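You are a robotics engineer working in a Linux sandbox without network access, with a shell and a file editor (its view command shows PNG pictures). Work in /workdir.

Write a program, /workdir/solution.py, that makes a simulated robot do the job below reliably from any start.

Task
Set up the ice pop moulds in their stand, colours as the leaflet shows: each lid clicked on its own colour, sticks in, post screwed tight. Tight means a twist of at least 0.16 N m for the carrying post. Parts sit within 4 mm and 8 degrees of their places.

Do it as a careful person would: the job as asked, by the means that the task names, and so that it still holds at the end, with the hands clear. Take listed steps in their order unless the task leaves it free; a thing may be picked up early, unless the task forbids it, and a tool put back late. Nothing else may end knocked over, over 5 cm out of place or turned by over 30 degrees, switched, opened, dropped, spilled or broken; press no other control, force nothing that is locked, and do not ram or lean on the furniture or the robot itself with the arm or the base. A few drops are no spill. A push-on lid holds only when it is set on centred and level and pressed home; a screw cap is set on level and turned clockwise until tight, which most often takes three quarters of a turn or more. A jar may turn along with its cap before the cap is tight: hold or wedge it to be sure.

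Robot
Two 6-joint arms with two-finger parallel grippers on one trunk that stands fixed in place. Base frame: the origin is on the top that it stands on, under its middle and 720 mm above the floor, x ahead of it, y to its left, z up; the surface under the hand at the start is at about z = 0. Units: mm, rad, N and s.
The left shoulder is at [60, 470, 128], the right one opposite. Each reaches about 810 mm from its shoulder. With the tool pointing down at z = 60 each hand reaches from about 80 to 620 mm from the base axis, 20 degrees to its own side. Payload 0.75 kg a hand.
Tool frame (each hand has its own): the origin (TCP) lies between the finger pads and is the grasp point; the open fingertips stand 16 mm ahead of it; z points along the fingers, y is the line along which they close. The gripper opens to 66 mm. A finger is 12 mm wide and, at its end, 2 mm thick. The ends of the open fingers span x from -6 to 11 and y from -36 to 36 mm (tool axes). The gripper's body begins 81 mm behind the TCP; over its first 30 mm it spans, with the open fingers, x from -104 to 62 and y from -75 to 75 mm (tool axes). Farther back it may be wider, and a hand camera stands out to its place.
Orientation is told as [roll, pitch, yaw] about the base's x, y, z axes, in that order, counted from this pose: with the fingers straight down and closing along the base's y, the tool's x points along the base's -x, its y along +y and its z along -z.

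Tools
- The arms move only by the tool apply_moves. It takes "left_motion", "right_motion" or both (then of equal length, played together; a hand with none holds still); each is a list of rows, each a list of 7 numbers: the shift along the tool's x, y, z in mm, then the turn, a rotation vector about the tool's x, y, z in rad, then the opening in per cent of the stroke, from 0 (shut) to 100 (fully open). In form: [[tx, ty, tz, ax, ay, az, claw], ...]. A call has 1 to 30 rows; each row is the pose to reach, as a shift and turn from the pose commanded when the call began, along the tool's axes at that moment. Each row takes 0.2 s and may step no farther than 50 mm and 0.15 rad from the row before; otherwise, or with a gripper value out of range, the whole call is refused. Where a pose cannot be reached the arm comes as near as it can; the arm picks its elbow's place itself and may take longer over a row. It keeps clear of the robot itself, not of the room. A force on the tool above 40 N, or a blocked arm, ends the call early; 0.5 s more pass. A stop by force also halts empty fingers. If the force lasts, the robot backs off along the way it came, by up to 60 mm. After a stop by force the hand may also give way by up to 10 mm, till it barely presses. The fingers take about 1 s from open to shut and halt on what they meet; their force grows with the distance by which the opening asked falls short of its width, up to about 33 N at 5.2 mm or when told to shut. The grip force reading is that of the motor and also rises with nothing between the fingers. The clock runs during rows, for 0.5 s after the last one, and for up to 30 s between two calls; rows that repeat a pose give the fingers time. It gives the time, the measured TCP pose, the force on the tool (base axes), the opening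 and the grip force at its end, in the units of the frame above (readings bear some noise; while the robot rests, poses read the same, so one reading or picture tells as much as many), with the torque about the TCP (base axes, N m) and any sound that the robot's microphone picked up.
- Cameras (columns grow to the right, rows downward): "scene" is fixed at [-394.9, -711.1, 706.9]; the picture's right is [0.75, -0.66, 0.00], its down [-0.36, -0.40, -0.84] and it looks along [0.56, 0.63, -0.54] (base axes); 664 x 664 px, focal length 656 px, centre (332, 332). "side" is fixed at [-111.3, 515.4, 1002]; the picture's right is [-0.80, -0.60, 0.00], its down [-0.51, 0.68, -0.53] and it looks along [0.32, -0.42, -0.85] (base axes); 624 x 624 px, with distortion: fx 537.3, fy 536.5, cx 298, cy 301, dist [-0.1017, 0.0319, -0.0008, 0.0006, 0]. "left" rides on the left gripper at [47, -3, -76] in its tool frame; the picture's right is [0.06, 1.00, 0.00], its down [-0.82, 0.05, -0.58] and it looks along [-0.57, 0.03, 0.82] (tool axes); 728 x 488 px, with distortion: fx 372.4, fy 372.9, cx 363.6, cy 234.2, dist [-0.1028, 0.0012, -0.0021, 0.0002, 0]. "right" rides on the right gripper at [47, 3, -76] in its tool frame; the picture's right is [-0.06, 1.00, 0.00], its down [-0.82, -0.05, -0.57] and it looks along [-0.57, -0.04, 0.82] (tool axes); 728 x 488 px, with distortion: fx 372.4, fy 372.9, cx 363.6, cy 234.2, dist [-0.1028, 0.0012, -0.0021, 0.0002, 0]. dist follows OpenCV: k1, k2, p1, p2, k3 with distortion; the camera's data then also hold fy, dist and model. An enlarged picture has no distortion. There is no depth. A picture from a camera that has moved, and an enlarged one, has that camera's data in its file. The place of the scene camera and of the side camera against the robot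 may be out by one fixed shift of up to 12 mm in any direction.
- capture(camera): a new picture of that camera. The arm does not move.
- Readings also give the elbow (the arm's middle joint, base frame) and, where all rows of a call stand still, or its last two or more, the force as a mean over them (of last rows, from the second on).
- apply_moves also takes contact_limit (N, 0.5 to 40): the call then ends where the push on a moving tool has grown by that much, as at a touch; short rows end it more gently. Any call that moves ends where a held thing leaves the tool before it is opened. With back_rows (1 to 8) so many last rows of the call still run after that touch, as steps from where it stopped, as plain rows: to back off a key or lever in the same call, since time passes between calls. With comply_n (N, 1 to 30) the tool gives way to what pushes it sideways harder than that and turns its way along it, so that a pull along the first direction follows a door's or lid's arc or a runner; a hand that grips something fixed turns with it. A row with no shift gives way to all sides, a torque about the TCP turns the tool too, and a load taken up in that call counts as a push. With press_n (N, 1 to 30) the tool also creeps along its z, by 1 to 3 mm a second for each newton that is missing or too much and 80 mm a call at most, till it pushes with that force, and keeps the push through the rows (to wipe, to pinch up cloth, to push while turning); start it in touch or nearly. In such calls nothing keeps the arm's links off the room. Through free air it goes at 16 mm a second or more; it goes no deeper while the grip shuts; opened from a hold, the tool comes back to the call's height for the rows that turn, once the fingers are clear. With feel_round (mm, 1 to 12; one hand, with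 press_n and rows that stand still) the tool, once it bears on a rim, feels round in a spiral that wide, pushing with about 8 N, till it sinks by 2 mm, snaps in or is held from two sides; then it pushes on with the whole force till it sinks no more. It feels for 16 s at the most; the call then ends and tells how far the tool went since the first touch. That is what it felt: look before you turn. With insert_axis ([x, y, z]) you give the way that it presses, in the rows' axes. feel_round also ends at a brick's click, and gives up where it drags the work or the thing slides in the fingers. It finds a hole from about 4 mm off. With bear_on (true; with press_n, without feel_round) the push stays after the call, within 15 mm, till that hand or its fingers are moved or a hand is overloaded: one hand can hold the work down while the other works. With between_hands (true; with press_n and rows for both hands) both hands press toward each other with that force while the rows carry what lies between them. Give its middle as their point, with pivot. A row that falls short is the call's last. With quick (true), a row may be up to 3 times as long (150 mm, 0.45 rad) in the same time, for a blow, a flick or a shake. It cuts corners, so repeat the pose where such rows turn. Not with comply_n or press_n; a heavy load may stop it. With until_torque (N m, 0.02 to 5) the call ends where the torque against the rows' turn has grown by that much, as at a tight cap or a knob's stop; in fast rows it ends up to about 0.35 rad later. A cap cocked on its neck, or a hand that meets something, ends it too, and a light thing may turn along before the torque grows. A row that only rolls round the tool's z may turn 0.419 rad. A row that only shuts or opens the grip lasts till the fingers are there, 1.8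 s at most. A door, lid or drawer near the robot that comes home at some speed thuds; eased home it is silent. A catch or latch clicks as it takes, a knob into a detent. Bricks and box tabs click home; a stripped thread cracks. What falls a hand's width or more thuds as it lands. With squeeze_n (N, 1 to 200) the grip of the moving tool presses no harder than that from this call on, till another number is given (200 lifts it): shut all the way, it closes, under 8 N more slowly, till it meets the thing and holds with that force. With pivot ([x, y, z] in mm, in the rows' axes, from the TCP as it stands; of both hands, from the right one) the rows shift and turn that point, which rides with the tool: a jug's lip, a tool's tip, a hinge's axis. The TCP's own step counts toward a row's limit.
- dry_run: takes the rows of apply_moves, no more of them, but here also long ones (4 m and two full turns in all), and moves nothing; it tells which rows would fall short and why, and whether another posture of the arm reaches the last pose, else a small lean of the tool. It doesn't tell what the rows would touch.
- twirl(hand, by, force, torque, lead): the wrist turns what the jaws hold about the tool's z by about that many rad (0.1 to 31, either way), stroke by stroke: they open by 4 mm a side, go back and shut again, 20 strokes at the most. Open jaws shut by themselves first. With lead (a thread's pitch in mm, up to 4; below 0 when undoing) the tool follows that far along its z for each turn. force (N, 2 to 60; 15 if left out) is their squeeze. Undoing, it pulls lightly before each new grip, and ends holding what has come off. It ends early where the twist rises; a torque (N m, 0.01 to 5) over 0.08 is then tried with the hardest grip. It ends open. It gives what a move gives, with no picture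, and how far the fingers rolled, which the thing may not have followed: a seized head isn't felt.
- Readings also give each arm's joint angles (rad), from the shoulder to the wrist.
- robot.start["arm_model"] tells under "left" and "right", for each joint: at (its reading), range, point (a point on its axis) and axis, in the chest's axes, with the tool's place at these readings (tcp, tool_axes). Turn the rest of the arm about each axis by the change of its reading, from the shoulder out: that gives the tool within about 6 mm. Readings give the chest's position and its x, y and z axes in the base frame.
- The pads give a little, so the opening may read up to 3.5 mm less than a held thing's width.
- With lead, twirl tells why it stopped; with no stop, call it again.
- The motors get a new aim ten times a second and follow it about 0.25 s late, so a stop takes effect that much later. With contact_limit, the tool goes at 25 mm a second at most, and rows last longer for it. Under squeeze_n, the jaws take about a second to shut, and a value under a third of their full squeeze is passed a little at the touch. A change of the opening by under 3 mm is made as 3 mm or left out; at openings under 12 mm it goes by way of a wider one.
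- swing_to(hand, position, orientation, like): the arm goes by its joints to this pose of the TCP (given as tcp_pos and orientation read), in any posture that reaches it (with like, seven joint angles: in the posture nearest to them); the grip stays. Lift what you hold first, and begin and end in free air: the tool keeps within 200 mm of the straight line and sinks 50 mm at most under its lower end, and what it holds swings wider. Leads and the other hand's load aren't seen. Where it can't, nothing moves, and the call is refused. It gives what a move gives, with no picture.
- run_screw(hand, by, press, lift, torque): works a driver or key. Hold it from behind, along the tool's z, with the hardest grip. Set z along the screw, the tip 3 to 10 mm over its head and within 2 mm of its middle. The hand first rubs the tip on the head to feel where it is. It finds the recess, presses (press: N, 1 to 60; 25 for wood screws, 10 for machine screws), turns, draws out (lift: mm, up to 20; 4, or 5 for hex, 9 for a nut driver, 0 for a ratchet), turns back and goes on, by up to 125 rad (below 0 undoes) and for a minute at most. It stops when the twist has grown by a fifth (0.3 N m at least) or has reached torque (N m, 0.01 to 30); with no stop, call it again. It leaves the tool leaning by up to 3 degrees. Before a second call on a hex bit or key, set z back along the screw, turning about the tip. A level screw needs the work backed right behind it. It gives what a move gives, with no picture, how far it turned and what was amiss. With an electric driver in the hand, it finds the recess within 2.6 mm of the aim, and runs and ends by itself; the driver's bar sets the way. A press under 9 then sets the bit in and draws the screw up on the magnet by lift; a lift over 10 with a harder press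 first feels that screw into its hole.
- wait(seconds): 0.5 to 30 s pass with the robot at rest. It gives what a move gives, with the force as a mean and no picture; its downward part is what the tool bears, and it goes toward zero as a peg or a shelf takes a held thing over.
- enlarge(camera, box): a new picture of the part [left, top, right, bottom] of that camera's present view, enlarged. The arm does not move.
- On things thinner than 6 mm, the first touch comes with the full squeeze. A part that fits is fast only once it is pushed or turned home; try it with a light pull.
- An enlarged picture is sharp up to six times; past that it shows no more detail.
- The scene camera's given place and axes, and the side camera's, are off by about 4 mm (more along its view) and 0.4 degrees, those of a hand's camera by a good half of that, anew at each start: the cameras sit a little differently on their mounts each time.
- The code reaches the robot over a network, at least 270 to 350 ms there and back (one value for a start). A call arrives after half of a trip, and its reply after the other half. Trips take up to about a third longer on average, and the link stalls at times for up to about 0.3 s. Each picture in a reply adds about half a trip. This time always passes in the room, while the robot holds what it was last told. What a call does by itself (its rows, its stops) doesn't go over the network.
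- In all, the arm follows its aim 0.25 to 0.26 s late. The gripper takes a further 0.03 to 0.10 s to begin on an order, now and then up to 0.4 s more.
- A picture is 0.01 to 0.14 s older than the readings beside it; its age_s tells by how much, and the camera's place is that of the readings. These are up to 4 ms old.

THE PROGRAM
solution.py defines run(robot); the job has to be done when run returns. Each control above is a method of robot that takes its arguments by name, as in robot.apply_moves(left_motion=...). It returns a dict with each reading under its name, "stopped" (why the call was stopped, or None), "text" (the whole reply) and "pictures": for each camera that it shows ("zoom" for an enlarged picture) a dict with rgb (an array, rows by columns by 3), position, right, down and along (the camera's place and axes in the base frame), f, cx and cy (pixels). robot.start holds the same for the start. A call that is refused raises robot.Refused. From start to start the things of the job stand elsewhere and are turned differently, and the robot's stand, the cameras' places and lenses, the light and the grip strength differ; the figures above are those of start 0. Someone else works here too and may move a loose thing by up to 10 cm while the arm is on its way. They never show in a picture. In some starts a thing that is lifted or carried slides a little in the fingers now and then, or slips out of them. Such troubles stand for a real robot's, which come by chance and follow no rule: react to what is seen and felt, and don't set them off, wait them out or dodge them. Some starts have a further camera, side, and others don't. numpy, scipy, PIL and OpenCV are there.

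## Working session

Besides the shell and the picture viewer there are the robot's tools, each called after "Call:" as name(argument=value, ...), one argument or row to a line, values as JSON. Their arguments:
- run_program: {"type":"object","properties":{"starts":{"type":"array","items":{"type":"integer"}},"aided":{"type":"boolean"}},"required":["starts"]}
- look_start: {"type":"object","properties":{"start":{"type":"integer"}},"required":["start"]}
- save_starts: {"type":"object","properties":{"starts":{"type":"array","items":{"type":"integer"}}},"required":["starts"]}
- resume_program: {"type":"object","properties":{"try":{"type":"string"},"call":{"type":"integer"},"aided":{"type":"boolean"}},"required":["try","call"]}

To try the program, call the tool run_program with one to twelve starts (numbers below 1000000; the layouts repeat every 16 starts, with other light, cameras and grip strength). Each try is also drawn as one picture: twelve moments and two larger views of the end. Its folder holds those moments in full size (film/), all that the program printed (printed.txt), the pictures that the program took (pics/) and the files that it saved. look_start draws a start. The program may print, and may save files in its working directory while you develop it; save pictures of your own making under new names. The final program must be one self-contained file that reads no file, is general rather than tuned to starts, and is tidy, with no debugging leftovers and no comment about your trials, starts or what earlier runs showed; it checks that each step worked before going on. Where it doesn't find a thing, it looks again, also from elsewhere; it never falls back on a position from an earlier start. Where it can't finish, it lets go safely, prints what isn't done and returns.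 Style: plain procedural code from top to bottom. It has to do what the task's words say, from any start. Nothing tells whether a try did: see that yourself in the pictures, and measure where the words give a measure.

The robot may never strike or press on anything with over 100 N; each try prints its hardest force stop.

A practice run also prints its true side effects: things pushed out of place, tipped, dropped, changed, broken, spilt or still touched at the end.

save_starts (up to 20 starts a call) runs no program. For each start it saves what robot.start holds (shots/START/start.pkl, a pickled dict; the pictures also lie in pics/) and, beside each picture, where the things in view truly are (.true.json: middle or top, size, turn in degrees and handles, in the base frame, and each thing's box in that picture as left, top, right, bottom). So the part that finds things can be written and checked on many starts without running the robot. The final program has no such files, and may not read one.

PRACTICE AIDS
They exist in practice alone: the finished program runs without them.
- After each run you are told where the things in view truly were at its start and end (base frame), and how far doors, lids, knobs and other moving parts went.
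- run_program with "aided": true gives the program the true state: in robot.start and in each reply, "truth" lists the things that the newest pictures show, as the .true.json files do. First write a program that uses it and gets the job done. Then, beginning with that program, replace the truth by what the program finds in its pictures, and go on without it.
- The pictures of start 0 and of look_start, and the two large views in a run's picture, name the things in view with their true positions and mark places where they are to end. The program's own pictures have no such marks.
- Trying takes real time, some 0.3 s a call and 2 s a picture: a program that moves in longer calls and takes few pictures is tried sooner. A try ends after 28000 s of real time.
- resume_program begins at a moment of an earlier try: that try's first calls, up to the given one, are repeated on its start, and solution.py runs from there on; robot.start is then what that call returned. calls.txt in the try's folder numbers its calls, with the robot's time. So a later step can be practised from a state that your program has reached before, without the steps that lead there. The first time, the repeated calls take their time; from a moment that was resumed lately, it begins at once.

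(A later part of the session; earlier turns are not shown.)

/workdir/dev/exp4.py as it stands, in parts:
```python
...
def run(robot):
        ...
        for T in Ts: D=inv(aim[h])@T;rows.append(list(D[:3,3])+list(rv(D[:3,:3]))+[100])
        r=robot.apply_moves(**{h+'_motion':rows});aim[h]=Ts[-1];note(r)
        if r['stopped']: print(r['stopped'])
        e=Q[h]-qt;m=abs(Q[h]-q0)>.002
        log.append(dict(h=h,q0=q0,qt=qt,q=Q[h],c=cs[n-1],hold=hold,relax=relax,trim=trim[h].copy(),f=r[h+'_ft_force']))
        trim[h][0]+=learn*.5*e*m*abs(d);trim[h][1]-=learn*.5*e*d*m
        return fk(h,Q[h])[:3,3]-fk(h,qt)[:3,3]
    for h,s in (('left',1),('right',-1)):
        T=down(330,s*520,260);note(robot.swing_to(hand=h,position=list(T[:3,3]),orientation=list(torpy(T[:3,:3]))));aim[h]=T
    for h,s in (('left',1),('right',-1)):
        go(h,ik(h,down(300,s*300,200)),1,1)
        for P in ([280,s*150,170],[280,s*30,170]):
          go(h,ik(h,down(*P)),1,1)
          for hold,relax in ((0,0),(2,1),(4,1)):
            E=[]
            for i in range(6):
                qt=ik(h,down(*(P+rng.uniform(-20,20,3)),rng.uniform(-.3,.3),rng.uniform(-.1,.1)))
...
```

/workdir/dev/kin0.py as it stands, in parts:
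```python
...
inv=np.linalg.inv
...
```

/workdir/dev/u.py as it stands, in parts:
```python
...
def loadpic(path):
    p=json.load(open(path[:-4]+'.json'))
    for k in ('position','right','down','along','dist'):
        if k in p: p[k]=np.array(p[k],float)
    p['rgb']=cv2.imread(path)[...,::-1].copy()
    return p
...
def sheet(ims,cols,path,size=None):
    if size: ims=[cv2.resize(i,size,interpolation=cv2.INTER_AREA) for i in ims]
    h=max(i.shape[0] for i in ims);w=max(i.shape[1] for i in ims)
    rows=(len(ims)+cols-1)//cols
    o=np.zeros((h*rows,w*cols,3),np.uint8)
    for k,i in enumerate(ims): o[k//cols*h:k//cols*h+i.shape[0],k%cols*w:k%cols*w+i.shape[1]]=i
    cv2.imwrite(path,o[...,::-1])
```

```bash
mkdir -p /workdir/src; cd /workdir; cat > src/a_geom.py <<'E'
"""Ice pop set: screw the post on, then put in the moulds, the lids and the sticks.

Lengths are in mm, angles in rad, poses are 4 x 4 matrices in the base frame.
Each part is found by fitting its outline to the pictures. A grip is chosen that is
free of collisions at both ends; the hand's camera then guides the pick and the placing.
"""
import itertools

import cv2
import numpy as np
from numpy.linalg import inv, norm
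from scipy.optimize import least_squares
from scipy.spatial import ConvexHull
from scipy.spatial.transform import Rotation

HANDS = ("left", "right")
COLOURS = ("red", "orange", "yellow", "green", "blue", "purple")
UP = np.array([0.0, 0.0, 1.0])


# ---------------------------------------------------------------- poses

def rot_x(a):
    c, s = np.cos(a), np.sin(a)
    return np.array([[1, 0, 0], [0, c, -s], [0, s, c]])


def rot_y(a):
    c, s = np.cos(a), np.sin(a)
    return np.array([[c, 0, s], [0, 1, 0], [-s, 0, c]])


def rot_z(a):
    c, s = np.cos(a), np.sin(a)
    return np.array([[c, -s, 0], [s, c, 0], [0, 0, 1]])


def pose(R=None, p=(0, 0, 0)):
    T = np.eye(4)
    if R is not None:
        T[:3, :3] = R
    T[:3, 3] = p
    return T


def shift(x, y, z):
    return pose(None, (x, y, z))


def flat(x, y, yaw, z=0.0):
    return pose(rot_z(yaw), (x, y, z))


def twist(x):
    """The pose for a shift and a rotation vector."""
    return pose(cv2.Rodrigues(np.array(x[3:6], float))[0], x[:3])


def untwist(T):
    return np.r_[T[:3, 3], Rotation.from_matrix(T[:3, :3]).as_rotvec()]


def apply(T, P):
    return np.asarray(P) @ T[:3, :3].T + T[:3, 3]


def unit(v):
    return v / (norm(v, axis=-1, keepdims=True) + 1e-12)


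def angle(a, b):
    return float(np.arccos(np.clip(unit(a) @ unit(b), -1, 1)))


def wrap(a):
    return (a + np.pi) % (2 * np.pi) - np.pi


def heading(T):
    return np.arctan2(T[1, 0], T[0, 0])


def blend(A, B, t):
    turn = untwist(inv(A) @ B)[3:]
    return pose(A[:3, :3] @ twist(np.r_[0, 0, 0, turn * t])[:3, :3], A[:3, 3] + (B[:3, 3] - A[:3, 3]) * t)


FINGERS_DOWN = np.diag([-1.0, 1.0, -1.0])


def tool_pose(x, y, z, yaw=0.0, pitch=0.0):
    return pose(rot_z(yaw) @ rot_y(pitch) @ FINGERS_DOWN, (x, y, z))


E
cat > src/c_shape.py <<'E'
# ---------------------------------------------------------------- shapes

def ring(a, b, z, r=0.0, x=0.0, y=0.0, steps=4):
    """A level rectangle with half sides a and b and corner radius r."""
    points = []
    for k, (i, j) in enumerate(((1, 1), (-1, 1), (-1, -1), (1, -1))):
        for t in (k + np.linspace(0, 1, steps + 1 if r else 1)) * np.pi / 2:
            points.append((x + i * (a - r) + r * np.cos(t), y + j * (b - r) + r * np.sin(t), z))
    return np.array(points)


def circle(r, z, x=0.0, y=0.0, n=24):
    t = np.arange(n) * 2 * np.pi / n
    return np.c_[x + r * np.cos(t), y + r * np.sin(t), np.full(n, float(z))]


def box(x0, x1, y0, y1, z0, z1):
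    return np.array(list(itertools.product((x0, x1), (y0, y1), (z0, z1))), float)


def shape(solids, rims=()):
    """A shape from convex solids (point sets) and the rims of the holes in their tops.

    Each edge keeps the normals of its two faces, which tell when it is an outline.
    A rim is (points, sharp); the far side of a rim that is not sharp is not looked for.
    """
    planes, ends, faces, owner, inner, sharp = [], [], [], [], [], []
    for k, points in enumerate(solids):
        hull = ConvexHull(points)
        normals = hull.equations[:, :3]
        planes.append(np.unique(hull.equations.round(4), axis=0))
        for i, corners in enumerate(hull.simplices):
            for n, j in enumerate(hull.neighbors[i]):
                if j > i and normals[i] @ normals[j] < 0.999999:
                    ends.append(points[np.delete(corners, n)])
                    faces.append((normals[i], normals[j]))
                    owner.append(k)
                    inner.append(points.mean(0))
                    sharp.append(False)
    for points, is_sharp in rims:
        for a, b in zip(points, np.roll(points, -1, 0)):
            wall = unit(np.cross(UP, b - a))
            ends.append((a, b))
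            faces.append((UP, wall))
            owner.append(-1)
            inner.append((a + b) / 2 - wall)
            sharp.append(is_sharp)
    corners = np.vstack(solids)
    middle = (corners.min(0) + corners.max(0)) / 2
    return dict(solids=solids, planes=planes, ends=np.array(ends), faces=np.array(faces),
                owner=np.array(owner), inner=np.array(inner), sharp=np.array(sharp),
                corners=corners, middle=middle, radius=norm(corners - middle, axis=1).max())


E
cat > src/e_see.py <<'E'
# ---------------------------------------------------------------- pictures

HUES = dict(red=(-1, 15), orange=(28, 13), yellow=(52, 13), green=(122, 42), blue=(212, 26), purple=(274, 28))


def camera_pose(picture):
    U, _, V = np.linalg.svd(np.c_[picture["right"], picture["down"], picture["along"]])
    return pose(U @ V, picture["position"])


def make_view(picture, T, hand=None, tool=None, width=None):
    """A picture with the pose T of its camera; for a hand's camera also where the fingers were."""
    rgb = cv2.GaussianBlur(picture["rgb"].astype(np.float32), (0, 0), 0.8)
    r, g, b = rgb.transpose(2, 0, 1)
    lab = np.dstack([(r + g + b) / 3, r - g, (r + g) / 2 - b])
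    return dict(T=T, rgb=rgb, lab=lab, maps={}, hand=hand, tool=tool, width=width,
                f=np.array([picture["f"], picture.get("fy", picture["f"])]),
                c=np.array([picture["cx"], picture["cy"]]),
                dist=np.array(picture.get("dist", np.zeros(5)), float), size=np.array(rgb.shape[1::-1]))


def project(view, P):
    """Pixels of points that are given in the camera's frame."""
    z = np.maximum(P[..., 2], 1.0)
    x, y = P[..., 0] / z, P[..., 1] / z
    k1, k2, p1, p2, k3 = view["dist"]
    r2 = np.minimum(x * x + y * y, 2.5)
    k = 1 + r2 * (k1 + r2 * (k2 + r2 * k3))
    u = x * k + 2 * p1 * x * y + p2 * (r2 + 2 * x * x)
    v = y * k + 2 * p2 * x * y + p1 * (r2 + 2 * y * y)
    return np.stack([u, v], -1) * view["f"] + view["c"]


def pixels(view, P):
    return project(view, apply(inv(view["T"]), P))


def in_picture(view, P, border=4):
    P = apply(inv(view["T"]), P)
    u = project(view, P)
    return (P[..., 2] > 15) & (u > border).all(-1) & (u < view["size"] - 1 - border).all(-1)


def rays(view, u):
    K = np.array([[view["f"][0], 0, view["c"][0]], [0, view["f"][1], view["c"][1]], [0, 0, 1]])
    xy = cv2.undistortPoints(np.array(u, float).reshape(-1, 1, 2), K, view["dist"])[:, 0]
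    return unit(np.c_[xy, np.ones(len(xy))]) @ view["T"][:3, :3].T


def at_height(view, u, z):
    d = rays(view, u)
    return view["T"][:3, 3] + d * ((z - view["T"][2, 3]) / np.minimum(d[:, 2], -0.02))[:, None]


def lookup(image, u):
    u = np.ascontiguousarray(u, np.float32)
    return cv2.remap(image, u, None, cv2.INTER_LINEAR, borderMode=cv2.BORDER_CONSTANT)


def colour_map(view, colour):
    """How well each pixel has that colour, from 0 to 1."""
    if "hsv" not in view["maps"]:
        view["maps"]["hsv"] = cv2.cvtColor(view["rgb"], cv2.COLOR_RGB2HSV).transpose(2, 0, 1)
    if colour not in view["maps"]:
        h, s, v = view["maps"]["hsv"]
        if colour == "dark":
            m = np.clip((95 - v) / 30, 0, 1) * np.clip((22 - s * v) / 10, 0, 1)
        elif colour == "grey":
            m = np.clip((v - 60) / 25, 0, 1) * np.clip((0.35 - s) / 0.1, 0, 1)
        else:
            hue, width = HUES[colour]
            off = abs((h - hue + 180) % 360 - 180)
            least = 0.40 if colour == "red" else 0.24
            m = np.clip((width - off) / 4 + 0.5, 0, 1) * np.clip((s - least) / 0.12, 0, 1)
            m = m * np.clip((s * v - 10) / 10, 0, 1)
        view["maps"][colour] = m.astype(np.float32)
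    return view["maps"][colour]


def edge_map(view, blur):
    """How the edges run at each pixel, as a normalised structure tensor."""
    if "edges" not in view["maps"]:
        lab = cv2.GaussianBlur(view["lab"], (0, 0), 1.0)
        gx, gy = cv2.Sobel(lab, cv2.CV_32F, 1, 0) / 8, cv2.Sobel(lab, cv2.CV_32F, 0, 1) / 8
        A = np.dstack([(gx * gx).sum(2), (gx * gy).sum(2), (gy * gy).sum(2)])
        view["maps"]["edges"] = A / (A[..., :1] + A[..., 2:] + 7)
    key = ("edges", round(blur))
    if key not in view["maps"]:
        view["maps"][key] = cv2.GaussianBlur(view["maps"]["edges"], (0, 0), max(key[1], 0.5))
    return view["maps"][key]


def edge_strength(A, n):
    """The share of an edge that runs across the normal n, less that of other edges."""
    return A[..., 0] * (n[..., 0] ** 2 - 0.4) + 2 * A[..., 1] * n[..., 0] * n[..., 1] + A[..., 2] * (n[..., 1] ** 2 - 0.4)


def behind(planes, eye, P, margin):
    """Which of the points P a convex solid, grown by the margin, hides from the eye."""
    start = planes[:, :3] @ eye + planes[:, 3] - margin
    slope = (P - eye) @ planes[:, :3].T
    t = -start / np.where(abs(slope) < 1e-9, 1e-9, slope)
    enter = np.where(slope < 0, t, 0).max(1)
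    leave = np.where(slope >= 0, t, 1).min(1)
    return enter < np.minimum(leave, 1)


def hidden(eye, P, screens):
    """Which points are hidden by any of the screens, each (shape, pose, margin)."""
    out = np.zeros(len(P), bool)
    way = P - eye
    length = norm(way, axis=1)
    for form, T, margin in screens:
        to_middle = apply(T, form["middle"]) - eye
        along = np.clip(way @ to_middle / length, 0, length)
        near = ~out & (norm(way * (along / length)[:, None] - to_middle, axis=1) < form["radius"] + margin)
        if near.any():
            back = inv(T)
            for planes in form["planes"]:
                out[near] |= behind(planes, apply(back, eye), apply(back, P[near]), margin)
    return out


def outline(view, form, T, screens=(), most=260):
    """The visible edge points of a shape at the pose T, in the shape's own frame."""
    C = inv(view["T"]) @ T
    eye = inv(C)[:3, 3]
    ends, owner = form["ends"], form["owner"]
    facing = np.einsum("ijk,ik->ij", form["faces"], unit(eye - ends.mean(1)))
    rim = (facing[:, 0] > 0.15) & (form["sharp"] | (facing[:, 1] < 0.1))
    index = np.flatnonzero(np.where(owner < 0, rim, facing[:, 0] * facing[:, 1] <= 0))
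    u = project(view, apply(C, ends[index]))
    lengths = np.minimum(norm(u[:, 1] - u[:, 0], axis=1), 900)
    step = max(3.0, lengths.sum() / most)
    reach = np.cumsum(lengths)
    at = np.arange(step / 2, reach[-1], step)
    k = np.searchsorted(reach, at)
    t = ((reach[k] - at) / lengths[k])[:, None]
    index = index[k]
    X = ends[index, 0] * (1 - t) + ends[index, 1] * t
    across = unit(np.cross(ends[index, 1] - ends[index, 0], X - eye))
    across *= np.sign(((X - form["inner"][index]) * across).sum(1))[:, None]
    keep = in_picture(view, apply(T, X))
    solo = owner[index] >= 0
    for k, planes in enumerate(form["planes"]):
        other = owner[index] != k
        keep &= ~(other & behind(planes, eye, X + 0.3 * across, -0.1))
        solo &= ~(other & behind(planes, eye, X + 1.0 * across + unit(X - eye) * 400, 0))
    if keep.any():
        keep[keep] = ~hidden(view["T"][:3, 3], apply(T, X[keep]), screens)
    return dict(X=X[keep], across=across[keep], solo=solo[keep], index=index[keep], t=t[keep],
                along=unit(ends[index, 1] - ends[index, 0])[keep], whole=len(X))


def edge_pixels(view, C, edge):
    """Pixels and outward normals of edge points; C holds one or more poses in the camera's frame."""
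    R, p = np.swapaxes(C[..., :3, :3], -1, -2), C[..., None, :3, 3]
    u = project(view, edge["X"] @ R + p)
    t = unit(project(view, (edge["X"] + 0.1 * edge["along"]) @ R + p) - u)
    n = t[..., ::-1] * [1, -1]
    out = project(view, (edge["X"] + 0.1 * edge["across"]) @ R + p) - u
    return u, n * np.sign((n * out).sum(-1, keepdims=True))


def match_edges(view, C, edge, colour, reach):
    """For each edge point the likeliest edge in the picture, within reach pixels across it."""
    u, n = edge_pixels(view, C, edge)
    s = np.arange(-reach - 1.5, reach + 1.6, 0.5)
    grid = u[:, None] + s[None, :, None] * n[:, None]
    t = n[:, None, ::-1] * [1, -1]
    profile = sum(lookup(view["lab"], grid + k * t) for k in (-2, -1, 0, 1, 2)) / 5
    g = norm(profile[:, 4:] - profile[:, :-4], axis=2)
    s, grid = s[2:-2], grid[:, 2:-2]
    score = np.sqrt(np.minimum(g, 60)) * np.exp(-0.5 * (s / (reach + 0.5)) ** 2)
    score *= (g >= np.roll(g, 1, 1)) & (g >= np.roll(g, -1, 1)) & (g > 4)
    score *= (grid > 3).all(-1) & (grid < view["size"] - 4).all(-1)
    score[:, [0, -1]] = 0
    if colour:
        M = colour_map(view, colour)
        score *= lookup(M, grid - 2.5 * n[:, None]) > 0.4
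        if colour in HUES:
            score *= np.where(edge["solo"][:, None], 1 - 0.8 * lookup(M, grid + 2.5 * n[:, None]), 1)
    best = score.argmax(1).clip(1, len(s) - 2)
    rows = np.arange(len(u))
    a, b, c = g[rows, best - 1], g[rows, best], g[rows, best + 1]
    offset = s[best] + np.clip(0.25 * (a - c) / np.minimum(a - 2 * b + c, -1e-6), -0.3, 0.3)
    weight = np.minimum(b / 14, 1) * (score[rows, best] > 0)
    return u + offset[:, None] * n, n, weight


def twists(x):
    T = np.tile(np.eye(4), (len(x), 1, 1))
    T[:, :3, :3] = Rotation.from_rotvec(x[:, 3:]).as_matrix()
    T[:, :3, 3] = x[:, :3]
    return T


def search(views, form, colour, T, pivot, sigma, screens, start):
    """The twist about the pivot, within a few sigma, whose outline lies best on the pictures' edges."""
    rng = np.random.default_rng(0)
    rest = inv(pivot) @ T
    pool, spread = start[None], 1.2
    for level in range(4):
        x = pool[rng.integers(len(pool), size=700)] + rng.normal(size=(700, 6)) * sigma * spread
        x[:len(pool)] = pool
        poses = pivot @ twists(x) @ rest
        score, count = np.zeros(len(x)), 0
        for view, around in zip(views, screens):
            edge = outline(view, form, poses[0], around, 110)
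            if len(edge["X"]) < 4:
                continue
            u, n = edge_pixels(view, inv(view["T"]) @ poses, edge)
            blur = np.clip(np.median(norm(u - u[0], axis=2)) * 0.16, 1, 6) if level == 0 else max(1, 3 - level)
            score += edge_strength(lookup(edge_map(view, blur), u), n).sum(1) * (1 + blur / 3)
            if colour and colour != "grey":
                M = colour_map(view, colour)
                gap = 1.5 + 1.5 * blur
                score += (lookup(M, u - gap * n) - lookup(M, u + gap * n) * edge["solo"]).sum(1) * 0.6
            count += len(edge["X"])
        score = score / max(count, 1) - 0.002 * ((x / sigma) ** 2).sum(1)
        pool = x[np.argsort(-score)[:(14, 8, 4, 1)[level]]]
        spread *= 0.42
    return pool[0]


def fit(views, form, colour, T, pivot, sigma, screens, coarse=True, reaches=(6, 4, 3, 2, 2)):
    """Fit a shape's pose to the views, from the guess T.

    The pose may differ from the guess by a twist about the pivot with deviations sigma.
    It gives the pose, the share of the visible outline that was found, and how sure each part of the twist is.
    """
    sigma = np.array(sigma, float)
    rest = inv(pivot) @ T
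    x = search(views, form, colour, T, pivot, sigma, screens, np.zeros(6)) if coarse else np.zeros(6)
    nudges = np.r_[np.zeros((1, 6)), np.diag([0.05] * 3 + [0.0005] * 3)]
    result = dict(T=T, quality=0.0, count=0, seen=0.0, info=np.zeros((6, 6)), x=x)
    for reach in reaches:
        found, whole = [], 0
        for view, around in zip(views, screens):
            now = pivot @ twist(x) @ rest
            edge = outline(view, form, now, around)
            whole += edge["whole"]
            if len(edge["X"]) >= 4:
                found.append((view, edge["X"]) + match_edges(view, inv(view["T"]) @ now, edge, colour, reach))
        if not found:
            return result
        weight = np.concatenate([f[4] for f in found])
        for _ in range(3):
            poses = pivot @ twists(x + nudges) @ rest
            gaps = []
            for view, X, target, n, _ in found:
                C = inv(view["T"]) @ poses
                gaps.append(((project(view, X @ np.swapaxes(C[:, :3, :3], 1, 2) + C[:, None, :3, 3]) - target) * n).sum(2))
            gaps = np.hstack(gaps)
            J = (gaps[1:] - gaps[0]).T / nudges[1:].sum(1)
            w = weight / (1 + (gaps[0] / (0.35 * reach)) ** 2) * min(1, 40 / len(weight)) / 0.6 ** 2
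            info = (J * w[:, None]).T @ J
            x = x - np.linalg.solve(info + np.diag(sigma ** -2), J.T @ (w * gaps[0]) + x / sigma ** 2)
        good = (weight > 0) & (abs(gaps[0]) < 1.3)
        result = dict(T=pivot @ twist(x) @ rest, quality=float(good.mean()), count=int(good.sum()),
                      seen=len(good) / whole, info=info, x=x)
    return result


E
cat > dev/dims.py <<'E'
import sys,pickle
exec(''.join(open('/workdir/src/'+f).read() for f in('a_geom.py','c_shape.py','e_see.py')))
sys.path.insert(0,'/workdir/dev');from u import sheet,loadpic
np.set_printoptions(precision=2,suppress=True,linewidth=160)
def draw(view,form,T,im=None,col=(255,0,255),screens=(),most=400):
    im=view['rgb'].astype(np.uint8).copy() if im is None else im
    e=outline(view,form,T,screens,most)
    if len(e['X']):
        for u in pixels(view,apply(T,e['X'])): cv2.circle(im,(int(u[0]*16),int(u[1]*16)),14,col,-1,cv2.LINE_AA,4)
    return im
def fitdims(build,k,free,obs,colour,reaches=(8,5,4,3,3,2),sig=[10]*3+[.1]*3):
    k=dict(k)
    for reach in reaches:
        form=build(k);data=[]
        for o in obs:
            v,T=o
            o[1]=T=fit([v],form,colour,T,T@shift(*form['middle']),sig,[()],False,(reach,))['T']
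            e=outline(v,form,T,(),600);tg,n,w=match_edges(v,inv(v['T'])@T,e,colour,reach)
            dark=lookup(cv2.dilate(cv2.morphologyEx((colour_map(v,'dark')>.5).astype(np.uint8),cv2.MORPH_OPEN,np.ones((41,41))),np.ones((15,15))).astype(np.float32),tg[None])[0]
            data.append((v,T,e,tg,n,w*(dark<.1 if colour is not None else 1)))
        allp=lambda kk:np.vstack(list(build(kk,raw=True)[0])+[r for r,_ in build(kk,raw=True)[1]])
        V=allp(k);D=np.array([(allp({**k,f:k[f]+.01})-V)/.01 for f in free])
        from scipy.spatial import cKDTree;tree=cKDTree(V)
        dX=[]
        for v,T,e,tg,n,w in data:
            a=tree.query(form['ends'][e['index'],0])[1];b=tree.query(form['ends'][e['index'],1])[1]
            dX.append(D[:,a]*(1-e['t'])+D[:,b]*e['t'])
        nf=len(free)
        def f(x):
            return np.concatenate([((pixels(v,apply(T@twist(x[nf+6*i:nf+6*i+6]),e['X']+np.tensordot(x[:nf],dX[i],1)))-tg)*n).sum(1)*w for i,(v,T,e,tg,n,w) in enumerate(data)]+[x[:nf]*.3])
        r=least_squares(f,np.zeros(nf+6*len(obs)),loss='cauchy',f_scale=reach/4,x_scale='jac',max_nfev=20)
        for i,o in enumerate(obs): o[1]=o[1]@twist(r.x[nf+6*i:nf+6*i+6])
        for i,n_ in enumerate(free): k[n_]+=r.x[i]
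    print({a:round(float(b),2) for a,b in k.items()},'med',np.median(abs(r.fun[r.fun!=0])))
    return k
log=pickle.load(open('/workdir/runs/006_start0/log.pkl','rb'))
Z=[make_view(e['p'],camera_pose(e['p'])) for e in log if e['k']=='zoom']
Z2=[make_view(p,camera_pose(p)) for p in [loadpic(f) for f in [f'/workdir/runs/002_start0/pics/00{i}_zoom.png' for i in range(1,7)]+[f'/workdir/runs/005_start0/pics/00{i}_zoom.png' for i in range(5,9)]]]
def camfit(v,form,colour,T,s=.06,st=4):
    best=None
    for k in range(1):
        r=fit([v],form,colour,T,v['T'],[st,st,st,s,s,s],[()],True,(10,8,6,4))
        r=fit([v],form,colour,r['T'],r['T']@shift(*form['middle']),[3,3,3,.05,.05,.05],[()],True,(10,8,6,4))
    print('q',round(r['quality'],2),r['count'],end=' | ');return r['T']
E
cat > dev/d1.py <<'E'
exec(open('/workdir/dev/dims.py').read())
def mould(k,raw=False):
    s=[np.vstack([ring(k['a0']-1,k['b0']-1,0,k['r0']-1),ring(k['a0'],k['b0'],1,k['r0']),ring(k['a1'],k['b1'],k['h'],k['r0'])]),
       np.vstack([ring(28,k['B'],k['h'],k['r']),ring(28,k['B'],88-k['c'],k['r']),ring(28-k['c'],k['B']-k['c'],88,k['r']-k['c'])])]
    r=[(ring(k['ia'],k['ib'],88,1,steps=2),True)]
    return (s,r) if raw else shape(s,r)
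k=dict(a0=21,b0=10,r0=4,a1=25,b1=13,h=82,B=16,r=6,c=.5,ia=23,ib=11)
T=flat(398,266,np.radians(-159))
obs=[[v,camfit(v,mould(k),'red',T)] for v in Z[16:19]]
k=fitdims(mould,k,list(k),obs,'red')
ims=[draw(v,mould(k),T) for v,T in obs]
def lid(k,raw=False):
    s=[np.vstack([ring(28-k['d'],k['B']-k['d'],k['h'],k['r']-k['d']),ring(28,k['B'],k['h']+k['d'],k['r']),ring(28,k['B'],17-k['c2'],k['r']),ring(28-k['c'],k['B']-k['c'],17,k['r']-k['c'])]),
       np.vstack([ring(22,10,0,2),ring(22.5,10.5,k['h'],2)])]
    r=[(ring(k['ia'],k['ib'],17,1,steps=2),True)]
    return (s,r) if raw else shape(s,r)
k=dict(h=7,B=16,r=6,c=1.5,c2=2,d=.3,ia=7.7,ib=3.4)
T=flat(459,-351,np.radians(-86))
obs=[[v,camfit(v,lid(k),'orange',T)] for v in Z[10:13]]+[[v,camfit(v,lid(k),'orange',T,.004,3)] for v in Z2[4:6]]
k=fitdims(lid,k,['h','B','r','c','c2','ia','ib'],obs,'orange')
ims+=[draw(v,lid(k),T) for v,T in obs[:3]]
sheet(ims,3,'/workdir/v/a.png',(600,400))
E
time python3 dev/d1.py
```

```text
q 0.83 149 | q 0.69 133 | q 0.88 183 | {'a0': 22.0, 'b0': 9.38, 'r0': 4.32, 'a1': 24.95, 'b1': 12.97, 'h': 84.01, 'B': 15.95, 'r': 6.24, 'c': 0.65, 'ia': 23.04, 'ib': 10.94} med 0.09605790257281412
q 0.94 134 | q 0.53 73 | q 0.62 117 | q 1.0 106 | q 0.78 142 | {'h': 5.13, 'B': 15.73, 'r': 6.07, 'c': 4.01, 'c2': 3.79, 'd': 0.3, 'ia': 8.07, 'ib': 2.76} med 0.13821986890868862
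real	0m12.794s
user	0m16.831s
sys	0m1.329s
```

View /workdir/v/a.png

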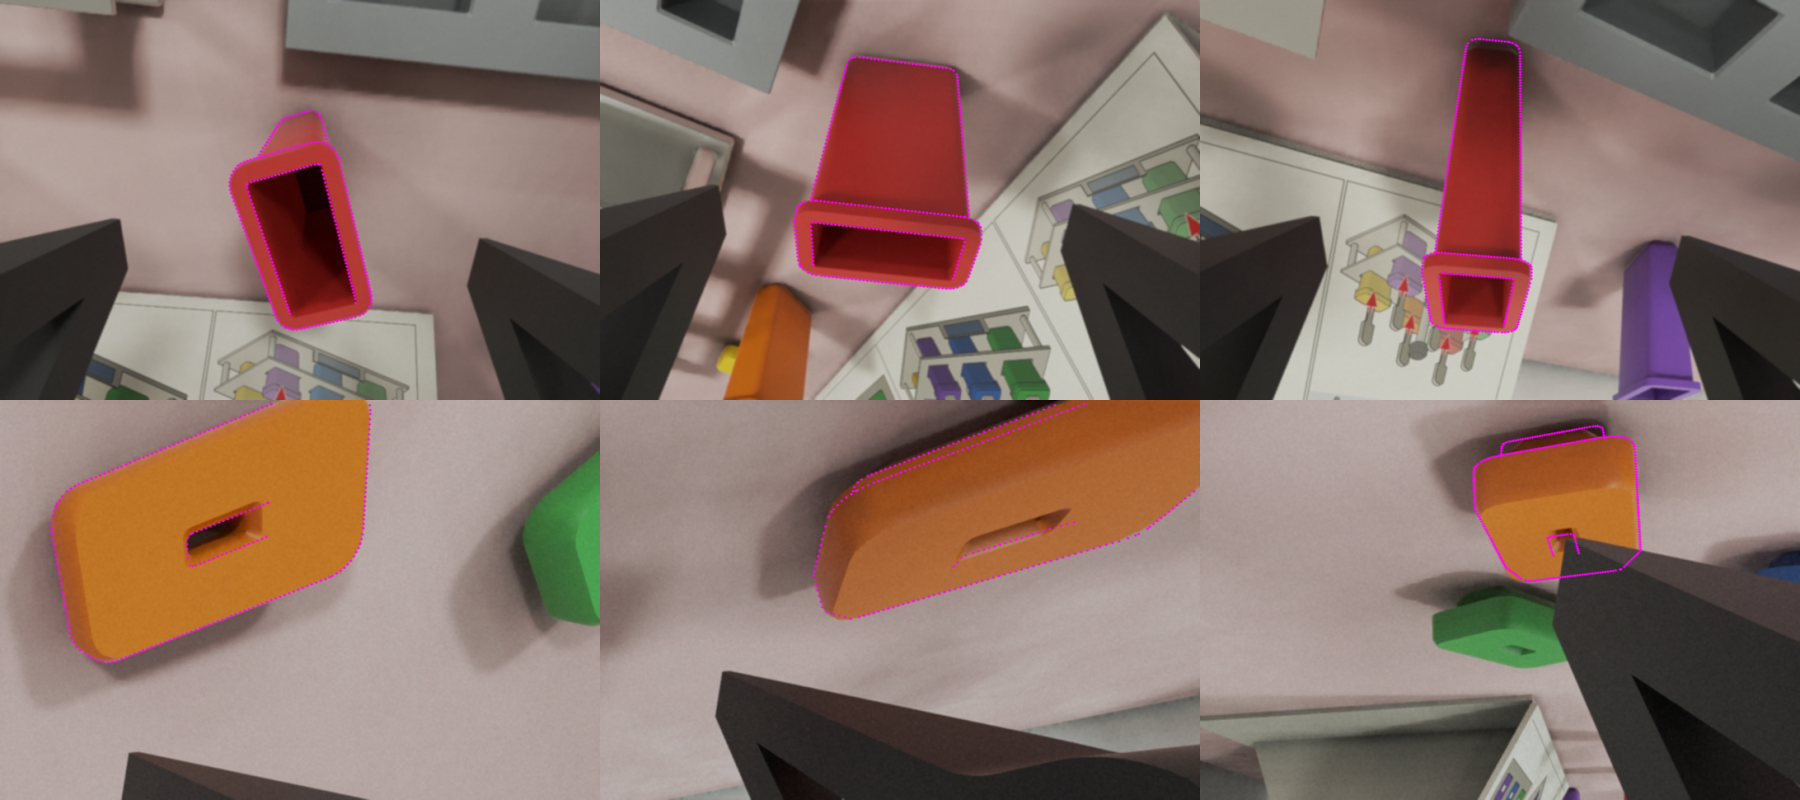

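```bash
cd /workdir; ls; ls src dev runs; cat src/a_geom.py src/c_shape.py
```

```text
dev
pics
runs
shots
solution.py
src
start0
v
dev:
d1.py
dims.py
exp1.py
exp2.py
exp3.py
exp4.py
exphead.py
fit0.py
kin0.py
res1.pkl
t1.py
t2.py
t3.py
t4.py
t5.py
t6.py
u.py

runs:
002_start0
003_start0
004_start0
005_start0
005_start16
005_start32
006_start0
007_start0
008_start1
008_start2

src:
a_geom.py
c_shape.py
e_see.py
"""Ice pop set: screw the post on, then put in the moulds, the lids and the sticks.

Lengths are in mm, angles in rad, poses are 4 x 4 matrices in the base frame.
Each part is found by fitting its outline to the pictures. A grip is chosen that is
free of collisions at both ends; the hand's camera then guides the pick and the placing.
"""
import itertools

import cv2
import numpy as np
from numpy.linalg import inv, norm
from scipy.optimize import least_squares
from scipy.spatial import ConvexHull
from scipy.spatial.transform import Rotation

HANDS = ("left", "right")
COLOURS = ("red", "orange", "yellow", "green", "blue", "purple")
UP = np.array([0.0, 0.0, 1.0])


# ---------------------------------------------------------------- poses

def rot_x(a):
    c, s = np.cos(a), np.sin(a)
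    return np.array([[1, 0, 0], [0, c, -s], [0, s, c]])


def rot_y(a):
    c, s = np.cos(a), np.sin(a)
    return np.array([[c, 0, s], [0, 1, 0], [-s, 0, c]])


def rot_z(a):
    c, s = np.cos(a), np.sin(a)
    return np.array([[c, -s, 0], [s, c, 0], [0, 0, 1]])


def pose(R=None, p=(0, 0, 0)):
    T = np.eye(4)
    if R is not None:
        T[:3, :3] = R
    T[:3, 3] = p
    return T


def shift(x, y, z):
    return pose(None, (x, y, z))


def flat(x, y, yaw, z=0.0):
    return pose(rot_z(yaw), (x, y, z))


def twist(x):
    """The pose for a shift and a rotation vector."""
    return pose(cv2.Rodrigues(np.array(x[3:6], float))[0], x[:3])


def untwist(T):
    return np.r_[T[:3, 3], Rotation.from_matrix(T[:3, :3]).as_rotvec()]


def apply(T, P):
    return np.asarray(P) @ T[:3, :3].T + T[:3, 3]


def unit(v):
    return v / (norm(v, axis=-1, keepdims=True) + 1e-12)


def angle(a, b):
    return float(np.arccos(np.clip(unit(a) @ unit(b), -1, 1)))


def wrap(a):
    return (a + np.pi) % (2 * np.pi) - np.pi


def heading(T):
    return np.arctan2(T[1, 0], T[0, 0])


def blend(A, B, t):
    turn = untwist(inv(A) @ B)[3:]
    return pose(A[:3, :3] @ twist(np.r_[0, 0, 0, turn * t])[:3, :3], A[:3, 3] + (B[:3, 3] - A[:3, 3]) * t)


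FINGERS_DOWN = np.diag([-1.0, 1.0, -1.0])


def tool_pose(x, y, z, yaw=0.0, pitch=0.0):
    return pose(rot_z(yaw) @ rot_y(pitch) @ FINGERS_DOWN, (x, y, z))


# ---------------------------------------------------------------- shapes

def ring(a, b, z, r=0.0, x=0.0, y=0.0, steps=4):
    """A level rectangle with half sides a and b and corner radius r."""
    points = []
    for k, (i, j) in enumerate(((1, 1), (-1, 1), (-1, -1), (1, -1))):
        for t in (k + np.linspace(0, 1, steps + 1 if r else 1)) * np.pi / 2:
            points.append((x + i * (a - r) + r * np.cos(t), y + j * (b - r) + r * np.sin(t), z))
    return np.array(points)


def circle(r, z, x=0.0, y=0.0, n=24):
    t = np.arange(n) * 2 * np.pi / n
    return np.c_[x + r * np.cos(t), y + r * np.sin(t), np.full(n, float(z))]


def box(x0, x1, y0, y1, z0, z1):
    return np.array(list(itertools.product((x0, x1), (y0, y1), (z0, z1))), float)


def shape(solids, rims=()):
    """A shape from convex solids (point sets) and the rims of the holes in their tops.

    Each edge keeps the normals of its two faces, which tell when it is an outline.
    A rim is (points, sharp); the far side of a rim that is not sharp is not looked for.
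    """
    planes, ends, faces, owner, inner, sharp = [], [], [], [], [], []
    for k, points in enumerate(solids):
        hull = ConvexHull(points)
        normals = hull.equations[:, :3]
        planes.append(np.unique(hull.equations.round(4), axis=0))
        for i, corners in enumerate(hull.simplices):
            for n, j in enumerate(hull.neighbors[i]):
                if j > i and normals[i] @ normals[j] < 0.999999:
                    ends.append(points[np.delete(corners, n)])
                    faces.append((normals[i], normals[j]))
                    owner.append(k)
                    inner.append(points.mean(0))
                    sharp.append(False)
    for points, is_sharp in rims:
        for a, b in zip(points, np.roll(points, -1, 0)):
            wall = unit(np.cross(UP, b - a))
            ends.append((a, b))
            faces.append((UP, wall))
            owner.append(-1)
            inner.append((a + b) / 2 - wall)
            sharp.append(is_sharp)
    corners = np.vstack(solids)
    middle = (corners.min(0) + corners.max(0)) / 2
    return dict(solids=solids, planes=planes, ends=np.array(ends), faces=np.array(faces),
                owner=np.array(owner), inner=np.array(inner), sharp=np.array(sharp),
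                corners=corners, middle=middle, radius=norm(corners - middle, axis=1).max())
```

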